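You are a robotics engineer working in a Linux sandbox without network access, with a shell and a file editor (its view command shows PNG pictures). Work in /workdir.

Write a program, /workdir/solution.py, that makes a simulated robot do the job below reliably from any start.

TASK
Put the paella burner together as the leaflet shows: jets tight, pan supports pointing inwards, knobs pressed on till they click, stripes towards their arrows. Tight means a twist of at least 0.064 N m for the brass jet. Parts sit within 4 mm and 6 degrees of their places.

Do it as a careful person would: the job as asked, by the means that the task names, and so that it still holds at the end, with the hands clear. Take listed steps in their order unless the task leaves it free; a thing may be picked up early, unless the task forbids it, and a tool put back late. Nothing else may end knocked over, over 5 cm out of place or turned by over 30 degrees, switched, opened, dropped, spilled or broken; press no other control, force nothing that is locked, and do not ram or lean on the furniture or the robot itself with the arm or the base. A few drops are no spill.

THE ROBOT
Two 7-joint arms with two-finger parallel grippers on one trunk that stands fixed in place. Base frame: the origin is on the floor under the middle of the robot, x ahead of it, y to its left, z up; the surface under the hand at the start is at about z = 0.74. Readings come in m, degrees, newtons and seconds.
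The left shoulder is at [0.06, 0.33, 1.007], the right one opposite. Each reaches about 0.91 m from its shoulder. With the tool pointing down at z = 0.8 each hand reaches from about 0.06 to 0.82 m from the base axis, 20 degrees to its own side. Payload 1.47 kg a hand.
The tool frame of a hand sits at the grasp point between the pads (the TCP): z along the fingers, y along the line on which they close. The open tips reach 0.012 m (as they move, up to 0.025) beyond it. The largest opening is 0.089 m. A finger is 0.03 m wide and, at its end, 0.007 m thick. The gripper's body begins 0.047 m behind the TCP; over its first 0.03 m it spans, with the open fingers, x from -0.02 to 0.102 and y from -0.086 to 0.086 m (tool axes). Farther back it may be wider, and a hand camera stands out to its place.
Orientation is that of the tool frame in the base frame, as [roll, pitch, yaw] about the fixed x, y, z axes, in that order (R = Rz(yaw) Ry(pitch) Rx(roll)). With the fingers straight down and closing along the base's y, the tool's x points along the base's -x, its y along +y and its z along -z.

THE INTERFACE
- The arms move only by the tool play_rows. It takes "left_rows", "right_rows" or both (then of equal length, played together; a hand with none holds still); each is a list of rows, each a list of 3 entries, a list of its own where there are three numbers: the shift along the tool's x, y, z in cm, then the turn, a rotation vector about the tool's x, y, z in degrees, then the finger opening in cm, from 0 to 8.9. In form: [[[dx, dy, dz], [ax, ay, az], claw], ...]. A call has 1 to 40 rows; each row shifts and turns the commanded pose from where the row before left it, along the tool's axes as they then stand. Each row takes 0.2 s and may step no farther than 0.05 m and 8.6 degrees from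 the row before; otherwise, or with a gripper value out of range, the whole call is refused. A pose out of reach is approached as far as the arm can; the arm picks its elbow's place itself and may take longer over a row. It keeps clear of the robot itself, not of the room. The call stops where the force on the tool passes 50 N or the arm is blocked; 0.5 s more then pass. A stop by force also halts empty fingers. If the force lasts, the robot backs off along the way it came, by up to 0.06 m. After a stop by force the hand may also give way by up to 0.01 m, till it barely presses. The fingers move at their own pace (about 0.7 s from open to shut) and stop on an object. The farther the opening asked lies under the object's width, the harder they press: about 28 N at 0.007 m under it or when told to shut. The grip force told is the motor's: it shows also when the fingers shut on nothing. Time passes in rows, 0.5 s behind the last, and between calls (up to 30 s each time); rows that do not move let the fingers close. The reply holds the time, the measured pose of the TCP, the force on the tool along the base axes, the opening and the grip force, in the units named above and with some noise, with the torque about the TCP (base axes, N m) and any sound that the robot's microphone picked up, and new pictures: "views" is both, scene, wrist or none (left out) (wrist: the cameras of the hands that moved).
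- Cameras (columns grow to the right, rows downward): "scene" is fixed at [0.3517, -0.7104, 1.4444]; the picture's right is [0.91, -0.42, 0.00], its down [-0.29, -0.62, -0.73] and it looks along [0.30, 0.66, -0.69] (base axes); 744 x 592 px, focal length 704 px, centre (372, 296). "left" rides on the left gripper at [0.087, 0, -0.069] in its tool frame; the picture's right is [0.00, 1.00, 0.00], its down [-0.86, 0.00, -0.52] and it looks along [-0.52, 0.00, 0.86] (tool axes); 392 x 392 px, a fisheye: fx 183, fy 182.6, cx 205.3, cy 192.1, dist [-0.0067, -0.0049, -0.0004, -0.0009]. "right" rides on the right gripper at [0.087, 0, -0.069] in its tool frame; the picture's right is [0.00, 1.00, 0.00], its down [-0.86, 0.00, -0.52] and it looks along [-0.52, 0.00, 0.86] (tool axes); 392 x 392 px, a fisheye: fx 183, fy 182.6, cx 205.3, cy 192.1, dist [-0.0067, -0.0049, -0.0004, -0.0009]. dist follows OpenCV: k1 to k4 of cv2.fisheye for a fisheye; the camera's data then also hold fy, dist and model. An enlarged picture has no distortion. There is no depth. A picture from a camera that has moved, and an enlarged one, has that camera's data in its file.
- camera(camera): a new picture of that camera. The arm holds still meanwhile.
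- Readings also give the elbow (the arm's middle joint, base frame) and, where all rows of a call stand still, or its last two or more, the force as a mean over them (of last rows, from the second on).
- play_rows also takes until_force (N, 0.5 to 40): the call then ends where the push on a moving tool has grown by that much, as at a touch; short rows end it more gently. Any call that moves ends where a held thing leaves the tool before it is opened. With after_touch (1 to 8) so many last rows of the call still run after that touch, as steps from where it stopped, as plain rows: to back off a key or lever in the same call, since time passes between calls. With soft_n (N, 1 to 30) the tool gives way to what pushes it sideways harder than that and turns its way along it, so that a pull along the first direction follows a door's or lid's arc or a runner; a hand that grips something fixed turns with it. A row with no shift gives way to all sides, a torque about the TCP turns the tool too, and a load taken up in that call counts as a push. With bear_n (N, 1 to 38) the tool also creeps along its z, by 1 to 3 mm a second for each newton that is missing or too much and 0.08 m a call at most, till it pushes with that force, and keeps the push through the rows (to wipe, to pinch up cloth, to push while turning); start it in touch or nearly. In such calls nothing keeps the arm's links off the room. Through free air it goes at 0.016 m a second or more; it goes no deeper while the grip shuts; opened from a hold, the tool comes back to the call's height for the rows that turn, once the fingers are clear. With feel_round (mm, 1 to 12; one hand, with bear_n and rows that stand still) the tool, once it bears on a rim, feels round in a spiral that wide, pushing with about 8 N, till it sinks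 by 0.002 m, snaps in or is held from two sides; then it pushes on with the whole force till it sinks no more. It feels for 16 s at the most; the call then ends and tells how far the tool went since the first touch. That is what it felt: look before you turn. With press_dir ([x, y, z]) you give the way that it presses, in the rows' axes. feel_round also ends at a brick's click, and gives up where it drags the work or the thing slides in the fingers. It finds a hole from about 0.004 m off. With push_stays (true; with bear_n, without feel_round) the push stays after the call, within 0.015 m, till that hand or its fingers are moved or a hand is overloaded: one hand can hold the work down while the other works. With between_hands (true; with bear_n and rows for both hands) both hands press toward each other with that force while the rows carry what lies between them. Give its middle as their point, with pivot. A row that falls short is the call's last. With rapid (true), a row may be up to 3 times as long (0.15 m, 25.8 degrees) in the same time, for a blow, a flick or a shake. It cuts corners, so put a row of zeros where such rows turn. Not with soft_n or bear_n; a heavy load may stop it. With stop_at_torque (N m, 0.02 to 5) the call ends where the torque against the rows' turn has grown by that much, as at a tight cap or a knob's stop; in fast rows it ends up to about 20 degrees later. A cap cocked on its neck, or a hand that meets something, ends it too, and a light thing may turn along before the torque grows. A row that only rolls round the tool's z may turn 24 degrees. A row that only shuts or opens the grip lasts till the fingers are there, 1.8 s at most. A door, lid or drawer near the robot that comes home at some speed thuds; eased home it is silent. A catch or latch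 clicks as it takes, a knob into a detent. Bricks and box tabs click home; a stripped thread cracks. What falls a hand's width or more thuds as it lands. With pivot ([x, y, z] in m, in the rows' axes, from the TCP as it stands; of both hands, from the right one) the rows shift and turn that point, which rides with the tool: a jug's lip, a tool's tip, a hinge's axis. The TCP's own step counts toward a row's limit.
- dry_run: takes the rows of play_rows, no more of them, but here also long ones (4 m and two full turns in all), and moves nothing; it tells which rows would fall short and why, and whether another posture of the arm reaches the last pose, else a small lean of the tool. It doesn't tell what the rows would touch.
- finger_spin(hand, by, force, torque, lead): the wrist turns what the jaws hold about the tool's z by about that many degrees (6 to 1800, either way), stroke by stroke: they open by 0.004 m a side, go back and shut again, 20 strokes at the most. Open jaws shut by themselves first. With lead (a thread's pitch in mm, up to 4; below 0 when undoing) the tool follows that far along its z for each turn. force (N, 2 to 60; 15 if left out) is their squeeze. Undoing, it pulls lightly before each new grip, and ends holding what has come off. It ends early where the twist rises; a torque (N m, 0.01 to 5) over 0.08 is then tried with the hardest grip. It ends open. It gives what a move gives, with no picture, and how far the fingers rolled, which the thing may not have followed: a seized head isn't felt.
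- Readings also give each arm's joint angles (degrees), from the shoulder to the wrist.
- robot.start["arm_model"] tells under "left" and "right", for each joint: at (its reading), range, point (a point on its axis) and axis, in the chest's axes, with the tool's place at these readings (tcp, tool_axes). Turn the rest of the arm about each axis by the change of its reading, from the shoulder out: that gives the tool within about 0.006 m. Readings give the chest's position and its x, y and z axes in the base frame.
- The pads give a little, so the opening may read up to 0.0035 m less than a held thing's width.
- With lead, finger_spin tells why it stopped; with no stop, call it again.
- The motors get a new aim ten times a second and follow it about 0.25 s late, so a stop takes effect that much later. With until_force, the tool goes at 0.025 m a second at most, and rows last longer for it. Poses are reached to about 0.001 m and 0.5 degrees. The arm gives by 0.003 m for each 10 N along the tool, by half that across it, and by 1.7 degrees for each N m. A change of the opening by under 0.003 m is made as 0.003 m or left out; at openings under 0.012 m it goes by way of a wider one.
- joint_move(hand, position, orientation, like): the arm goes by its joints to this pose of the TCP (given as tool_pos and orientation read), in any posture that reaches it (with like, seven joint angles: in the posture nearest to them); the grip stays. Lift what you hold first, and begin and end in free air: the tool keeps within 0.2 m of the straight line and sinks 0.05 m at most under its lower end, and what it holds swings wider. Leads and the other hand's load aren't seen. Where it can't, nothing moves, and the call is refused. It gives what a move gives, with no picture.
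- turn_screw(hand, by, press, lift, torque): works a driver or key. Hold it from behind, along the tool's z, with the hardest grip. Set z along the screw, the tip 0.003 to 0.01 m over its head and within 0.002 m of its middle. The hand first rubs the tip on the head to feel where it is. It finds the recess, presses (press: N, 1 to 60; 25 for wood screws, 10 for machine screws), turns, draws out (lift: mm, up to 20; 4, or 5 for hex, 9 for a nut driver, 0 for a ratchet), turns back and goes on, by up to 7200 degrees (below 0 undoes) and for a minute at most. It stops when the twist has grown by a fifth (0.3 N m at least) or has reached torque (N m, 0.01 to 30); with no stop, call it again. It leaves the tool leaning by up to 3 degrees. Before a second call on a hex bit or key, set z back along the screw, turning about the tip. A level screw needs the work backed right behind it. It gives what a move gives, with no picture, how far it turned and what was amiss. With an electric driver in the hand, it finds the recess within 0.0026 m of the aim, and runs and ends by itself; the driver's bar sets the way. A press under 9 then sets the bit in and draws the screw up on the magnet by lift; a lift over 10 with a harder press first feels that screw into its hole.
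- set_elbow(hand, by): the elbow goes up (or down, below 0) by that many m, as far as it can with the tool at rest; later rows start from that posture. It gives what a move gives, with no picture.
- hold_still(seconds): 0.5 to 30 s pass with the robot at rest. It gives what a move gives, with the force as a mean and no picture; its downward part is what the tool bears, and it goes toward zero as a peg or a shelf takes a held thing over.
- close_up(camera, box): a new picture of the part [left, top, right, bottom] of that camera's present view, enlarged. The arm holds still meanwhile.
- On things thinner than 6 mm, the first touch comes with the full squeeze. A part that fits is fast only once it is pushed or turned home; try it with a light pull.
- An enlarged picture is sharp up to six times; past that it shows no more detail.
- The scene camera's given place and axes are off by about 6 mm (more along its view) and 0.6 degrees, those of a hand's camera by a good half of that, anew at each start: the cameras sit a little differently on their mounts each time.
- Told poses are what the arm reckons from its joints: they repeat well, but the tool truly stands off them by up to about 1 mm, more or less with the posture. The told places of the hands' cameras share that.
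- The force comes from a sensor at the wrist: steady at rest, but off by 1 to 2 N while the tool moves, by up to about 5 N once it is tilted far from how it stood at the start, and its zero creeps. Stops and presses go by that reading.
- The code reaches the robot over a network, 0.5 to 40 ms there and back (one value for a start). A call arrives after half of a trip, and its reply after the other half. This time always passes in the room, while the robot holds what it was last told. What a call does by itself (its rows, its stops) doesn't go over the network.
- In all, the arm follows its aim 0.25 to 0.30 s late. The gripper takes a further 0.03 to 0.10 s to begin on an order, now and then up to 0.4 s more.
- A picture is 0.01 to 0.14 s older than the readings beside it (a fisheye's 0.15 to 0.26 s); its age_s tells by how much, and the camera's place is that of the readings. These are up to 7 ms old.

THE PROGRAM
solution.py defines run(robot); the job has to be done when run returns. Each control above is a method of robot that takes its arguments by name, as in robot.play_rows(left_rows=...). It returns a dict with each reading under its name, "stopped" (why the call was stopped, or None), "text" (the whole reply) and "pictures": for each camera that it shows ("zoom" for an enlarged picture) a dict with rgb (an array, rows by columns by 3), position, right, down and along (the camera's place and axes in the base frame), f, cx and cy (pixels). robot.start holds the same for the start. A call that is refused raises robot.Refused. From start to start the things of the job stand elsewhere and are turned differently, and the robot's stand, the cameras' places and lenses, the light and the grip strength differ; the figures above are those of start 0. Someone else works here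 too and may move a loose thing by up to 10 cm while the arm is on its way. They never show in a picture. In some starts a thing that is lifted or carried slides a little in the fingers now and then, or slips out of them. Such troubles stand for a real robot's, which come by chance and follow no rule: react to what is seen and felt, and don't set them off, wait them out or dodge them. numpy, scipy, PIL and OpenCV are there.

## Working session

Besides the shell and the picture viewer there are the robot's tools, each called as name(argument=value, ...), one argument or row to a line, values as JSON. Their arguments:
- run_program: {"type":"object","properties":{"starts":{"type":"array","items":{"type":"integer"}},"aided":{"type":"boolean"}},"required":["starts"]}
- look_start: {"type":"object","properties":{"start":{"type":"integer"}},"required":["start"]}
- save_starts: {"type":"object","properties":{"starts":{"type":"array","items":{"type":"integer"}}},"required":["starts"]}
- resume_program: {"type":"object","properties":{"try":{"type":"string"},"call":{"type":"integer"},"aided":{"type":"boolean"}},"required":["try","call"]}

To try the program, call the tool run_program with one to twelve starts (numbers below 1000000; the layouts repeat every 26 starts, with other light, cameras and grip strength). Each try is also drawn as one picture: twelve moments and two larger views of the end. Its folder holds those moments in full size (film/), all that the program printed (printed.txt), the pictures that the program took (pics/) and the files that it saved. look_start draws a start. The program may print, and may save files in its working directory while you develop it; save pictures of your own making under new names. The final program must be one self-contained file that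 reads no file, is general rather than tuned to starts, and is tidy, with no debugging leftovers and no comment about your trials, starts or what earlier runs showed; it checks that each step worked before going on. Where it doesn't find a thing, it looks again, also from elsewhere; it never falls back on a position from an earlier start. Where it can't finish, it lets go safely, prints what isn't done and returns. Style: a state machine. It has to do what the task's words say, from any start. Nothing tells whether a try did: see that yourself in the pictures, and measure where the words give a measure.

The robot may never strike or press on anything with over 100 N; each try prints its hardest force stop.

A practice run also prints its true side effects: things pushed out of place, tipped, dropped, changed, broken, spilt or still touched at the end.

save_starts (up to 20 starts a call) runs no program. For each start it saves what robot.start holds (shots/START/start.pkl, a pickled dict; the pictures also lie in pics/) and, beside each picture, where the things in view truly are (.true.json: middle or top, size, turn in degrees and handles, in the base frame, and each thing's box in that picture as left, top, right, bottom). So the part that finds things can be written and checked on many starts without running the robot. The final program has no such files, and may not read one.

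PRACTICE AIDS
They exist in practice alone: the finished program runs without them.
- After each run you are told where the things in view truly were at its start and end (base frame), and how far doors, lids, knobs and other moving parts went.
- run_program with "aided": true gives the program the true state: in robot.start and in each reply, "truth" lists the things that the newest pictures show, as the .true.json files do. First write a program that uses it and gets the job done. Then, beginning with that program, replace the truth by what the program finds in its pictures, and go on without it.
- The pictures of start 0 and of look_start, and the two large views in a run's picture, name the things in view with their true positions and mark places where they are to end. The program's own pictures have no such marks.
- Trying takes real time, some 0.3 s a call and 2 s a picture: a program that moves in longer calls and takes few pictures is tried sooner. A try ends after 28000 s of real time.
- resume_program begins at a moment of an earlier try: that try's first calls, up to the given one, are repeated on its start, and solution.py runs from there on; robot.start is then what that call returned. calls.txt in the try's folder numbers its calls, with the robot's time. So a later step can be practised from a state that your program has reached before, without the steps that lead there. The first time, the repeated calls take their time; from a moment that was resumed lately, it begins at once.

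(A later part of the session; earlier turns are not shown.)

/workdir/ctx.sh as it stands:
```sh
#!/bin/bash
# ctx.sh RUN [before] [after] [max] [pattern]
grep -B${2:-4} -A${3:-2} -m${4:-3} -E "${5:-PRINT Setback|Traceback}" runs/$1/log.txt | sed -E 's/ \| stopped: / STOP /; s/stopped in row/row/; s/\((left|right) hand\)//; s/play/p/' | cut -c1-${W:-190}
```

```bash
cd /workdir && ls && wc -l src/*.py && cat dev.py build.sh
```

```text
__pycache__
build.sh
ctx.sh
dev.py
dims.py
lg.py
mont.py
off.py
old
par.sh
pics
plan_test.py
runs
shots
show.sh
solution.py
src
start0
sum.sh
sv.py
truth.py
v
    89 src/a_geometry.py
   146 src/b_shapes.py
   234 src/c_views.py
   138 src/d_parts.py
   290 src/e_arm.py
   255 src/f_finding.py
   247 src/g_bench.py
   133 src/h_grasps.py
   210 src/i_planning.py
   326 src/j_assembly.py
   120 src/z_rec.py
  2188 total
"""dev.py [resume RUN N] [drops "{...}"]: build the dev solution with options."""
import sys,subprocess,pickle,base64,glob
subprocess.run(['/workdir/build.sh']);s=open('/workdir/solution.py').read();a=sys.argv[1:]
while a:
    if a[0]=='resume':
        f=open(glob.glob('/workdir/runs/'+a[1])[0]+'/states.pkl','rb');L=[]
        try:
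            while 1: L.append(pickle.load(f))
        except EOFError: pass
        d=[d for d in L if d['n']<=int(a[2])][-1];print('resume at call',d['n'])
        s=s.replace('_RESUME=None',f'_RESUME={base64.b64encode(pickle.dumps(d))!r}');a=a[3:]
    else: s=s.replace('_DROPS=None','_DROPS='+a[1]);a=a[2:]
open('/workdir/solution.py','w').write(s)
#!/bin/bash
cd /workdir; if [ "$1" = final ]; then cat src/[a-y]_*.py > solution.py; else cat src/[a-z]_*.py > solution.py; fi; python -m py_compile solution.py && python -m pyflakes solution.py 2>/dev/null | head
```

resume_program(
  try="028_start44",
  call=285,
  aided=true,
)

```text
start 44: the program ran to its end; ended at 1405 s after 326 calls; force stops 0; side effects: none; picture: runs/029_start44/film.png
truly, at the start (base frame, m): burner stand middle [0.7, 0.077, 0.768], turned -90.0 degrees; air collar middle [0.544, 0.466, 0.762], turned 59.0 degrees; large burner ring middle [0.647, 0.579, 0.756], turned -54.0 degrees; air collar middle [0.555, 0.4, 0.762], turned -55.0 degrees; small burner ring middle [0.759, 0.353, 0.759], turned -146.0 degrees; pan support middle [0.79, -0.168, 0.788], turned -90.0 degrees; pan support middle [0.72, -0.168, 0.788], turned -90.0 degrees; pan support middle [0.79, -0.288, 0.788], turned -90.0 degrees; pan support middle [0.72, -0.288, 0.788], turned -90.0 degrees; brass jet middle [0.657, -0.183, 0.758], turned 135.0 degrees; gas knob middle [0.591, -0.191, 0.762], turned -9.0 degrees; brass jet middle [0.733, -0.233, 0.758], turned -6.0 degrees; gas knob middle [0.582, -0.251, 0.762], turned -18.0 degrees; ring board middle [0.675, 0.377, 0.745], turned -90.0 degrees
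truly, at the end (base frame, m): burner stand middle [0.7, 0.077, 0.768], turned -90.0 degrees; air collar middle [0.677, 0.077, 0.772], turned 29.0 degrees; large burner ring middle [0.724, 0.077, 0.793], turned -91.0 degrees; air collar middle [0.632, 0.077, 0.772], turned -99.0 degrees; small burner ring middle [0.724, 0.078, 0.793], turned -89.0 degrees; pan support middle [0.658, 0.012, 0.797], turned -135.0 degrees; pan support middle [0.658, 0.142, 0.797], turned 135.0 degrees; pan support middle [0.788, 0.012, 0.797], turned -45.0 degrees; pan support middle [0.788, 0.142, 0.797], turned 45.0 degrees; brass jet middle [0.678, 0.077, 0.777], turned 2.0 degrees; gas knob middle [0.57, 0.045, 0.79], turned -90.0 degrees; brass jet middle [0.631, 0.077, 0.777], turned -41.0 degrees; gas knob middle [0.57, 0.109, 0.79], turned -90.0 degrees; ring board middle [0.675, 0.377, 0.745], turned -90.0 degrees; support board middle [0.675, -0.222, 0.76], turned -90.0 degrees
Setback: the hand met something on its way to the large ring.
The burner is put together.
```

```bash
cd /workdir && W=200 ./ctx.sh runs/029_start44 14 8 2
```

```text
grep: runs/runs/029_start44/log.txt: No such file or directory
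```

```bash
cd /workdir && cat src/a_geometry.py src/b_shapes.py src/c_views.py
```

```text
import contextlib
import functools
import itertools
from typing import NamedTuple

import cv2
import numpy as np
from scipy import ndimage
from scipy.spatial import ConvexHull, cKDTree
from scipy.spatial.transform import Rotation

# ----------------------------------------------------------------------------------------------
# Geometry. Lengths are in millimetres, angles in degrees, poses are 4 x 4 matrices.
# ----------------------------------------------------------------------------------------------

EX, EY, EZ = np.eye(3)


def unit(v):
    v = np.asarray(v, float)
    return v / np.maximum(np.linalg.norm(v, axis=-1, keepdims=True), 1e-12)


def wrap(angle):
    return (angle + 180.0) % 360.0 - 180.0


def heading(v):
    return float(np.degrees(np.arctan2(v[1], v[0])))


def toward(angle):
    return np.array([np.cos(np.radians(angle)), np.sin(np.radians(angle)), 0.0])


def angle_between(a, b):
    return float(np.degrees(np.arccos(np.clip(unit(a) @ unit(b), -1.0, 1.0))))


def rotation(vector):
    return cv2.Rodrigues(np.radians(np.asarray(vector, float)))[0]


def rotation_vector(matrix):
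    return Rotation.from_matrix(matrix).as_rotvec(degrees=True)


def pose(position=(0, 0, 0), turn=None):
    result = np.eye(4)
    result[:3, 3] = position
    if turn is not None:
        result[:3, :3] = turn
    return result


def shift(x=0.0, y=0.0, z=0.0):
    return pose((x, y, z))


def spin(axis, angle):
    return pose(turn=rotation(axis * angle))


def inverse(frame):
    return pose(-frame[:3, :3].T @ frame[:3, 3], frame[:3, :3].T)


def apply(frame, points):
    return np.asarray(points, float) @ frame[:3, :3].T + frame[:3, 3]


def swing(a, b):
    """The shortest rotation that takes direction a to direction b."""
    return rotation(unit(np.cross(a, b)) * angle_between(a, b))


def pointing_down(position, head, lean=0.0):
    """A tool pose with the camera towards `head`; a positive lean raises the camera's side."""
    return pose(position) @ spin(EZ, head) @ spin(EY, -lean) @ spin(EX, 180.0)


def split_turn(turn):
    """A tool orientation as a horizontal lean vector and the heading before that lean."""
    lean = swing(-EZ, turn[:, 2])
    return rotation_vector(lean), heading(lean.T @ turn[:, 0])


def join_turn(lean, head):
    return rotation(lean) @ pointing_down((0, 0, 0), head)[:3, :3]


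# ----------------------------------------------------------------------------------------------
# Shapes: unions of convex pieces, with the edges that they show to a camera.
# ----------------------------------------------------------------------------------------------

class Shape:
    """A rigid body in its own frame. It serves to match pictures and to keep clear of things."""

    def __init__(self):
        self.pieces = []        # (planes, centre, radius) of each convex piece
        self.hulls = []         # the corners of each convex piece
        self.lines = []         # straight edges as pairs of points
        self.lathes = []        # (frame, profile) of round pieces
        self.hoops = []         # (radius, tube radius, height) of bent tubes

    def hull(self, corners):
        planes = np.unique(ConvexHull(corners).equations.round(5), axis=0)
        centre = (corners.min(0) + corners.max(0)) / 2
        self.pieces.append((planes, centre, np.linalg.norm(corners - centre, axis=1).max()))
        self.hulls.append(corners)
        return self

    def corners(self):
        return np.vstack(self.hulls)

    def reach(self):
        """Half the body's greatest extent."""
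        return np.ptp(self.corners, axis=0).max() / 2

    def inside(self):
        """Points spread through the body."""
        return np.vstack([hull.mean(0) + k * (hull - hull.mean(0)) for hull in self.hulls for k in (0.5, 0.85)])

    def mark(self, corners, frame=np.eye(4)):
        """A flat, closed outline that has no body."""
        corners = apply(frame, corners)
        self.lines += list(zip(corners, np.roll(corners, -1, 0)))
        return self

    def prism(self, outline, low, high, frame=np.eye(4), edges=True):
        below, above = (apply(frame, [(x, y, z) for x, y in outline]) for z in (low, high))
        self.hull(np.vstack([below, above]))
        if edges:
            self.mark(below).mark(above).lines.extend(zip(below, above))
        return self

    def box(self, x, y, z, frame=np.eye(4), edges=True):
        return self.prism([(x[0], y[0]), (x[1], y[0]), (x[1], y[1]), (x[0], y[1])], *z, frame, edges)

    def lathe(self, profile, frame=np.eye(4), edges=True, solid=True):
        """A round piece about z, from (radius, height) pairs in rising order."""
        profile = np.array(profile, float)
        around = np.radians(np.arange(0, 360, 360 / (16 if profile[:, 0].max() < 30 else 48)))
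        for pair in zip(profile, profile[1:]) if solid else ():
            if pair[1][1] > pair[0][1]:
                self.hull(apply(frame, [(r * np.cos(a), r * np.sin(a), z) for r, z in pair for a in around]))
        if edges:
            self.lathes.append((frame, profile))
        return self

    def hoop(self, radius, tube, height):
        section = [(tube * np.cos(a), tube * np.sin(a)) for a in np.radians(np.arange(0, 360, 45))]
        for a in range(0, 360, 15):
            self.hull(np.array([toward(b) * (radius + r) + EZ * (height + z)
                                  for b in (a, a + 15) for r, z in section]))
        self.hoops.append((radius, tube, height))
        return self

    def edges(self, eye, spacing):
        """Points and tangents along all edges and outlines as seen from `eye`, hidden or not."""
        lines, points, tangents = list(self.lines), [], []

        def circle(radius):
            count = max(12, int(2 * np.pi * radius / spacing))
            a = np.arange(count) * 2 * np.pi / count
            return np.c_[np.cos(a), np.sin(a), 0 * a], np.c_[-np.sin(a), np.cos(a), 0 * a]

        for frame, profile in self.lathes:
            seen_from = apply(inverse(frame), eye)
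            for r, z in profile:
                out, along = circle(r)
                points.append(apply(frame, out * r + EZ * z))
                tangents.append(along @ frame[:3, :3].T)
            for (r0, z0), (r1, z1) in zip(profile, profile[1:]):
                if z1 - z0 > spacing:
                    cosine = (r0 + (r1 - r0) * (seen_from[2] - z0) / (z1 - z0)) / max(np.hypot(*seen_from[:2]), 1e-6)
                    for side in (-1, 1) if abs(cosine) < 1 else ():
                        out = toward(heading(seen_from) + side * np.degrees(np.arccos(cosine)))
                        lines.append(apply(frame, [out * r0 + EZ * z0, out * r1 + EZ * z1]))
        for radius, tube, height in self.hoops:
            out, along = circle(radius)
            middle = out * radius + EZ * height
            across = unit(np.cross(along, eye - middle))
            points += [middle + tube * across, middle - tube * across]
            tangents += [along, along]
        for a, b in lines:
            length = np.linalg.norm(b - a)
            count = max(1, int(length / spacing))
            steps = (np.arange(count) + 0.5) / count
            inset = min(0.8 / max(length, 1e-6), 0.3)
            points.append(a + np.outer(inset + steps * (1 - 2 * inset), b - a))
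            tangents.append(np.tile(unit(b - a), (count, 1)))
        return np.vstack(points), np.vstack(tangents)

    def hides(self, points, eye, swell=-0.25):
        """Which points this shape hides from `eye`, if it were thicker by `swell`."""
        hidden = np.zeros(len(points), bool)
        rays = eye - points
        lengths = (rays ** 2).sum(1)
        for planes, centre, radius in self.pieces:
            closest = np.clip(((centre - points) * rays).sum(1) / lengths, 0, 1)
            miss = np.linalg.norm(points + closest[:, None] * rays - centre, axis=1)
            near = np.flatnonzero((miss < radius + 2 * max(swell, 0)) & ~hidden)
            if near.size:
                outside = points[near] @ planes[:, :3].T + planes[:, 3] - swell
                slope = rays[near] @ planes[:, :3].T
                crossing = -outside / np.where(np.abs(slope) < 1e-9, 1e-9, slope)
                enter = np.where(slope <= -1e-9, crossing, 0).max(1).clip(0)
                leave = np.where(slope > -1e-9, crossing, 1).min(1).clip(None, 1)
                hidden[near] = enter < leave
        return hidden

    def gap(self, points, limit=30.0):
        """About how near the points come to this shape (below 0 inside it), up to `limit`."""
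        low, high = points.min(0), points.max(0)
        for planes, centre, radius in self.pieces:
            if np.linalg.norm(centre - np.clip(centre, low, high)) < radius + max(limit, 0):
                near = points[((points - centre) ** 2).sum(1) < (radius + max(limit, 0)) ** 2]
                if len(near):
                    limit = min(limit, (near @ planes[:, :3].T + planes[:, 3]).max(1).min())
        return limit


def skin(hulls, spacing):
    """Points all over the surfaces of some convex pieces."""
    points = []
    for corners in hulls:
        for a, b, c in corners[ConvexHull(corners).simplices]:
            count = int(np.ceil(max(np.linalg.norm([b - a, c - a, c - b], axis=1)) / spacing * 2))
            points += [a + ((b - a) * i + (c - a) * j) / count for i in range(count + 1) for j in range(count + 1 - i)]
    points = np.vstack([*hulls, points])
    return points[np.unique((points / spacing).round(), axis=0, return_index=True)[1]]


# ----------------------------------------------------------------------------------------------
# Pictures, and fitting shapes to their edges.
# ----------------------------------------------------------------------------------------------

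def sample(image, pixels):
    """Bilinear look-up at an array of pixels of any shape; zero outside the picture."""
    flat = np.asarray(pixels, np.float32).reshape(-1, 2)
    padded = np.vstack([flat, np.zeros((-len(flat) % 256, 2), np.float32)]).reshape(-1, 256, 2)
    values = cv2.remap(image, padded, None, cv2.INTER_LINEAR)
    return values.reshape(-1, *image.shape[2:])[:len(flat)].reshape(*pixels.shape[:-1], *image.shape[2:])


def hidden_by(bodies, points, eye):
    hidden = np.zeros(len(points), bool)
    for shape, frame in bodies:
        back = inverse(frame)
        hidden[~hidden] = shape.hides(apply(back, points[~hidden]), apply(back, eye), swell=1.0)
    return hidden


class View:
    """One undistorted picture with its camera and the things known to stand in its way."""

    def __init__(self, rgb, frame, focal, centre, blockers=()):
        self.rgb, self.frame, self.focal = np.asarray(rgb, np.float32), frame, focal
        self.centre, self.size = np.asarray(centre, float), np.array(self.rgb.shape[1::-1])
        self.blockers = list(blockers)
        tone = np.log(cv2.GaussianBlur(self.rgb, (0, 0), 1.0) + 30.0)
        self.slope_x, self.slope_y = (cv2.Sobel(tone, cv2.CV_32F, *d, ksize=3) / 8 for d in ((1, 0), (0, 1)))
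        xx, yy, xy = ((a * b).sum(2) for a, b in ((self.slope_x,) * 2, (self.slope_y,) * 2, (self.slope_x, self.slope_y)))
        self.faint = max(0.02, 2.2 * float(np.sqrt(np.percentile(xx + yy, 35))))
        self.grain = np.dstack([xx - yy, 2 * xy]) / (xx + yy + (2 * self.faint) ** 2)[..., None]

    @property
    def eye(self):
        return self.frame[:3, 3]

    def project(self, points, frame=None):
        local = apply(inverse(self.frame if frame is None else frame), points)
        return local[..., :2] / np.maximum(local[..., 2:], 1.0) * self.focal + self.centre

    def ray(self, pixels):
        flat = (np.asarray(pixels, float) - self.centre) / self.focal
        return np.concatenate([flat, np.ones_like(flat[..., :1])], -1) @ self.frame[:3, :3].T

    def on_level(self, pixels, height):
        rays = self.ray(pixels)
        return self.eye + rays * ((height - self.eye[2]) / np.minimum(rays[..., 2:], -1e-3))

    def scale(self, point):
        """Pixels per millimetre at a point."""
        return self.focal / max(apply(inverse(self.frame), point)[2], 1.0)

    def shows(self, points, others=(), border=3):
        pixels = self.project(points)
        seen = ((pixels > border) & (pixels < self.size - 1 - border)).all(1)
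        seen[seen] = ~hidden_by([*self.blockers, *others], points[seen], self.eye)
        return seen

    def outline(self, shape, frame, others=(), pixels_apart=5.0):
        """The visible edge points of a shape, in its own frame, and their normals in the picture."""
        eye = apply(inverse(frame), self.eye)
        middle = apply(frame, np.mean([centre for _, centre, _ in shape.pieces], 0))
        points, tangents = shape.edges(eye, pixels_apart / self.scale(middle))
        seen = np.linalg.norm(np.cross(tangents, unit(eye - points)), axis=1) > 0.3
        seen[seen] = self.shows(apply(frame, points[seen]), others)
        seen[seen] = ~shape.hides(points[seen], eye)
        points, tangents = points[seen], tangents[seen]
        pixels = self.project(apply(frame, points))
        along = unit(self.project(apply(frame, points + 0.1 * tangents)) - pixels)
        even = np.ones(len(points), bool)
        for a, b in sorted(cKDTree(pixels).query_pairs(0.5 * pixels_apart)):
            even[b] &= not even[a]
        return points[even], along[even, ::-1] * (1, -1)

    def find_edges(self, pixels, normals, reach):
        """For each pixel, the offset along its normal to the likeliest edge, and that edge's weight."""
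        offsets = np.arange(-reach - 1, reach + 1.01, 0.5)
        probes = pixels[:, None] + offsets[None, :, None] * normals[:, None]
        dx, dy = sample(self.slope_x, probes), sample(self.slope_y, probes)
        nx, ny = normals[:, 0, None, None], normals[:, 1, None, None]
        across = np.linalg.norm(dx * nx + dy * ny, axis=2)
        lengthwise = np.linalg.norm(dx * ny - dy * nx, axis=2)
        before, here, after = across[:, :-2], across[:, 1:-1], across[:, 2:]
        peaks = (here >= before) & (here > after) & (here > self.faint) & (here > 1.8 * lengthwise[:, 1:-1])
        merit = peaks * np.sqrt(here) * np.exp(-0.7 * (offsets[1:-1] / reach) ** 2)
        best = np.arange(len(pixels)), merit.argmax(1)
        bend = np.minimum(before[best] - 2 * here[best] + after[best], -1e-9)
        found = offsets[1:-1][best[1]] + 0.25 * np.clip((before[best] - after[best]) / bend, -1, 1)
        return found, peaks[best] * here[best] / (here[best] + 2 * self.faint)


def stitch(views, focal=520.0, size=630):
    """Join views taken from one place into a single one that looks straight down."""
    frame = pose(views[0].eye, np.c_[-EY, -EX, -EZ])
    centre = np.full(2, (size - 1) / 2)
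    grid = np.dstack([*np.meshgrid(*((np.arange(size) - centre[0]) / focal,) * 2), np.ones((size, size))])
    total, weights = np.zeros((size, size, 3)), np.zeros((size, size, 1))
    for view in views:
        pixels = view.project(apply(frame, 300.0 * grid))
        inside = np.clip(pixels, 0, view.size - 1)
        weight = np.minimum(inside, view.size - 1 - inside).min(2).clip(0, 12)
        weight = (weight + 0.01 / (1 + np.abs(pixels - inside).sum(2)))[..., None]
        total, weights = total + weight * sample(view.rgb, inside), weights + weight
    return View(total / weights, frame, focal, centre, views[0].blockers)


def nudged(frame, motion, pivot):
    """A pose after a small shift and turn (six numbers, in the base's axes) about a point."""
    return pose(pivot + motion[:3], rotation(motion[3:])) @ pose(-pivot) @ frame


def middle_of(shape, frame):
    return apply(frame, np.mean([centre for _, centre, _ in shape.pieces], 0))


def agreement(views, shape, frame, others=(), tolerance=0.5):
    """The share of a shape's visible edges that the pictures bear out, and the number of points tried."""
    hits = []
    for view in views:
        points, normals = view.outline(shape, frame, others)
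        if len(points):
            slack = max(1.2, tolerance * view.scale(middle_of(shape, frame)))
            found, weight = view.find_edges(view.project(apply(frame, points)), normals, slack)
            hits += list(np.minimum(weight / 0.55, 1.0) * (np.abs(found) <= slack))
    return (float(np.mean(hits)) if len(hits) >= 12 else 0.0), len(hits)


def search(view, shape, frames, span, others=(), step=None):
    """Slide each trial pose over a level square of half-width `span`; (score, pose) pairs, best first."""
    scale = view.scale(middle_of(shape, frames[0]))
    step = step or max(1.5 / scale, span / 12)
    grain = cv2.GaussianBlur(view.grain, (0, 0), max(0.7, 0.6 * step * scale))
    line = np.arange(-span, span + step / 2, step)
    shifts = np.array([(x, y, 0.0) for x in line for y in line])
    results = []
    for frame in frames:
        points, normals = view.outline(shape, frame, others, pixels_apart=max(3.0, 1.2 * scale))
        if len(points) >= 12:
            keep = slice(None, None, 1 + len(points) // 250)
            points, normals = apply(frame, points[keep]), normals[keep]
            wanted = np.c_[normals[:, 0] ** 2 - normals[:, 1] ** 2, 2 * normals[:, 0] * normals[:, 1]]
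            scores = (sample(grain, view.project(points[None] + shifts[:, None])) * wanted).sum((1, 2))
            results.append((scores.max() / (len(points) + 8), pose(shifts[scores.argmax()]) @ frame))
    return sorted(results, key=lambda result: -result[0])


def sweep(view, shape, frames):
    """Like `search`, over the whole of a view that looks straight down. The poses stand over the origin."""
    grain = cv2.GaussianBlur(cv2.resize(view.grain, None, fx=1 / 3, fy=1 / 3, interpolation=cv2.INTER_AREA), (0, 0), 0.9)
    size, results = 2 * cv2.getOptimalDFTSize(len(grain)), []
    spectrum = np.fft.fft2(grain[..., 0] + 1j * grain[..., 1], (size, size))
    for frame in frames:
        frame = shift(*view.eye[:2]) @ frame
        points, normals = view.outline(shape, frame)
        cells = np.round((view.project(apply(frame, points)) - view.centre) / 3).astype(int)
        stencil = np.zeros((size, size), complex)
        np.add.at(stencil, (cells[:, 1], cells[:, 0]), (normals[:, 0] + 1j * normals[:, 1]) ** 2)
        scores = np.fft.ifft2(spectrum * np.fft.fft2(stencil).conj()).real[:len(grain), :len(grain)]
        row, column = np.unravel_index(scores.argmax(), scores.shape)
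        place = view.on_level((3 * column + 1, 3 * row + 1), apply(frame, points)[:, 2].mean())
        results.append((scores.max() / len(points), shift(*(place - view.eye)[:2]) @ frame))
    return sorted(results, key=lambda result: -result[0])


def refine(views, shape, frame, freedom, others=(), reaches=(2.5, 1.5, 0.9, 0.6, 0.5)):
    """Move a pose onto the edges seen. Each row of `freedom` is a motion, as large as is to be expected."""
    freedom, total = np.asarray(freedom, float), np.zeros(len(freedom))
    for reach in reaches:
        pivot = middle_of(shape, frame)
        slopes, misses, weights = [], [], []
        for view in views:
            points, normals = view.outline(shape, frame, others, pixels_apart=4.0)
            if len(points):
                scale = view.scale(pivot)
                pixels = view.project(apply(frame, points))
                found, weight = view.find_edges(pixels, normals, max(1.5, reach * scale))
                moved = [view.project(apply(nudged(frame, 0.01 * motion, pivot), points)) for motion in freedom]
                slopes.append(np.stack([((m - pixels) * normals).sum(1) * 100 / scale for m in moved], 1))
                misses.append(found / scale)
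                weights.append(weight)
        if not slopes:
            break
        step = robust_step(np.vstack(slopes), np.concatenate(misses), np.concatenate(weights), total, reach)
        total += step
        frame = nudged(frame, step @ freedom, pivot)
    return frame


def robust_step(slopes, misses, weights, total, reach):
    """The least-squares step that ignores stray edges and is drawn gently towards the first guess."""
    step = np.zeros(slopes.shape[1])
    for width in np.array([1.0, 0.6, 0.4, 0.3, 0.3]) * reach:
        weight = weights / (1 + ((misses - slopes @ step) / width) ** 2) ** 2
        step = np.linalg.solve(slopes.T @ (slopes * weight[:, None]) + np.eye(len(step)),
                               slopes.T @ (weight * misses) - total)
    return step


def calibrate(views, shape, frame):
    """Find a fixed shape's pose and the error in the camera's mounting, from views from several sides."""
    body_freedom = np.diag([5.0, 5.0, 0.1, 0.0, 0.0, 2.0])
    mount_freedom = np.diag([4.0, 4.0, 6.0, 0.5, 0.5, 0.5])
    mount, total, told = np.eye(4), np.zeros(12), [view.frame for view in views]

    def remount(motion):
        return mount @ pose(motion[:3], rotation(motion[3:]))

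    for reach in (16.0, 6.0, 2.0, 1.2, 0.8, 0.6, 0.5):
        slopes, misses, weights = [], [], []
        for view, camera in zip(views, told):
            points, normals = view.outline(shape, frame)
            world, scale = apply(frame, points), view.scale(frame[:3, 3])
            pixels = view.project(world)
            if reach > 3:
                trials = [pose(view.frame[:3, 2] * reach * k) @ frame @ spin(EZ, reach * a)
                          for k in (-0.6, -0.3, 0, 0.3, 0.6) for a in (-0.08, 0, 0.08)]
                guess = search(view, shape, trials, reach, step=reach / 12)[0][1]
                found, weight = ((view.project(apply(guess, points)) - pixels) * normals).sum(1), np.ones(len(points))
            else:
                found, weight = view.find_edges(pixels, normals, max(1.5, reach * scale))
            moved = [view.project(apply(nudged(frame, 0.01 * m, frame[:3, 3]), points)) for m in body_freedom]
            moved += [view.project(world, camera @ remount(0.01 * m)) for m in mount_freedom]
            slopes.append(np.stack([((m - pixels) * normals).sum(1) * 100 / scale for m in moved], 1))
            misses.append(found / scale)
            weights.append(weight)
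        step = robust_step(np.vstack(slopes), np.concatenate(misses), np.concatenate(weights), total, reach)
        total += step
        frame, mount = nudged(frame, step[:6] @ body_freedom, frame[:3, 3]), remount(step[6:] @ mount_freedom)
        for view, camera in zip(views, told):
            view.frame = camera @ mount
    return frame, mount
```

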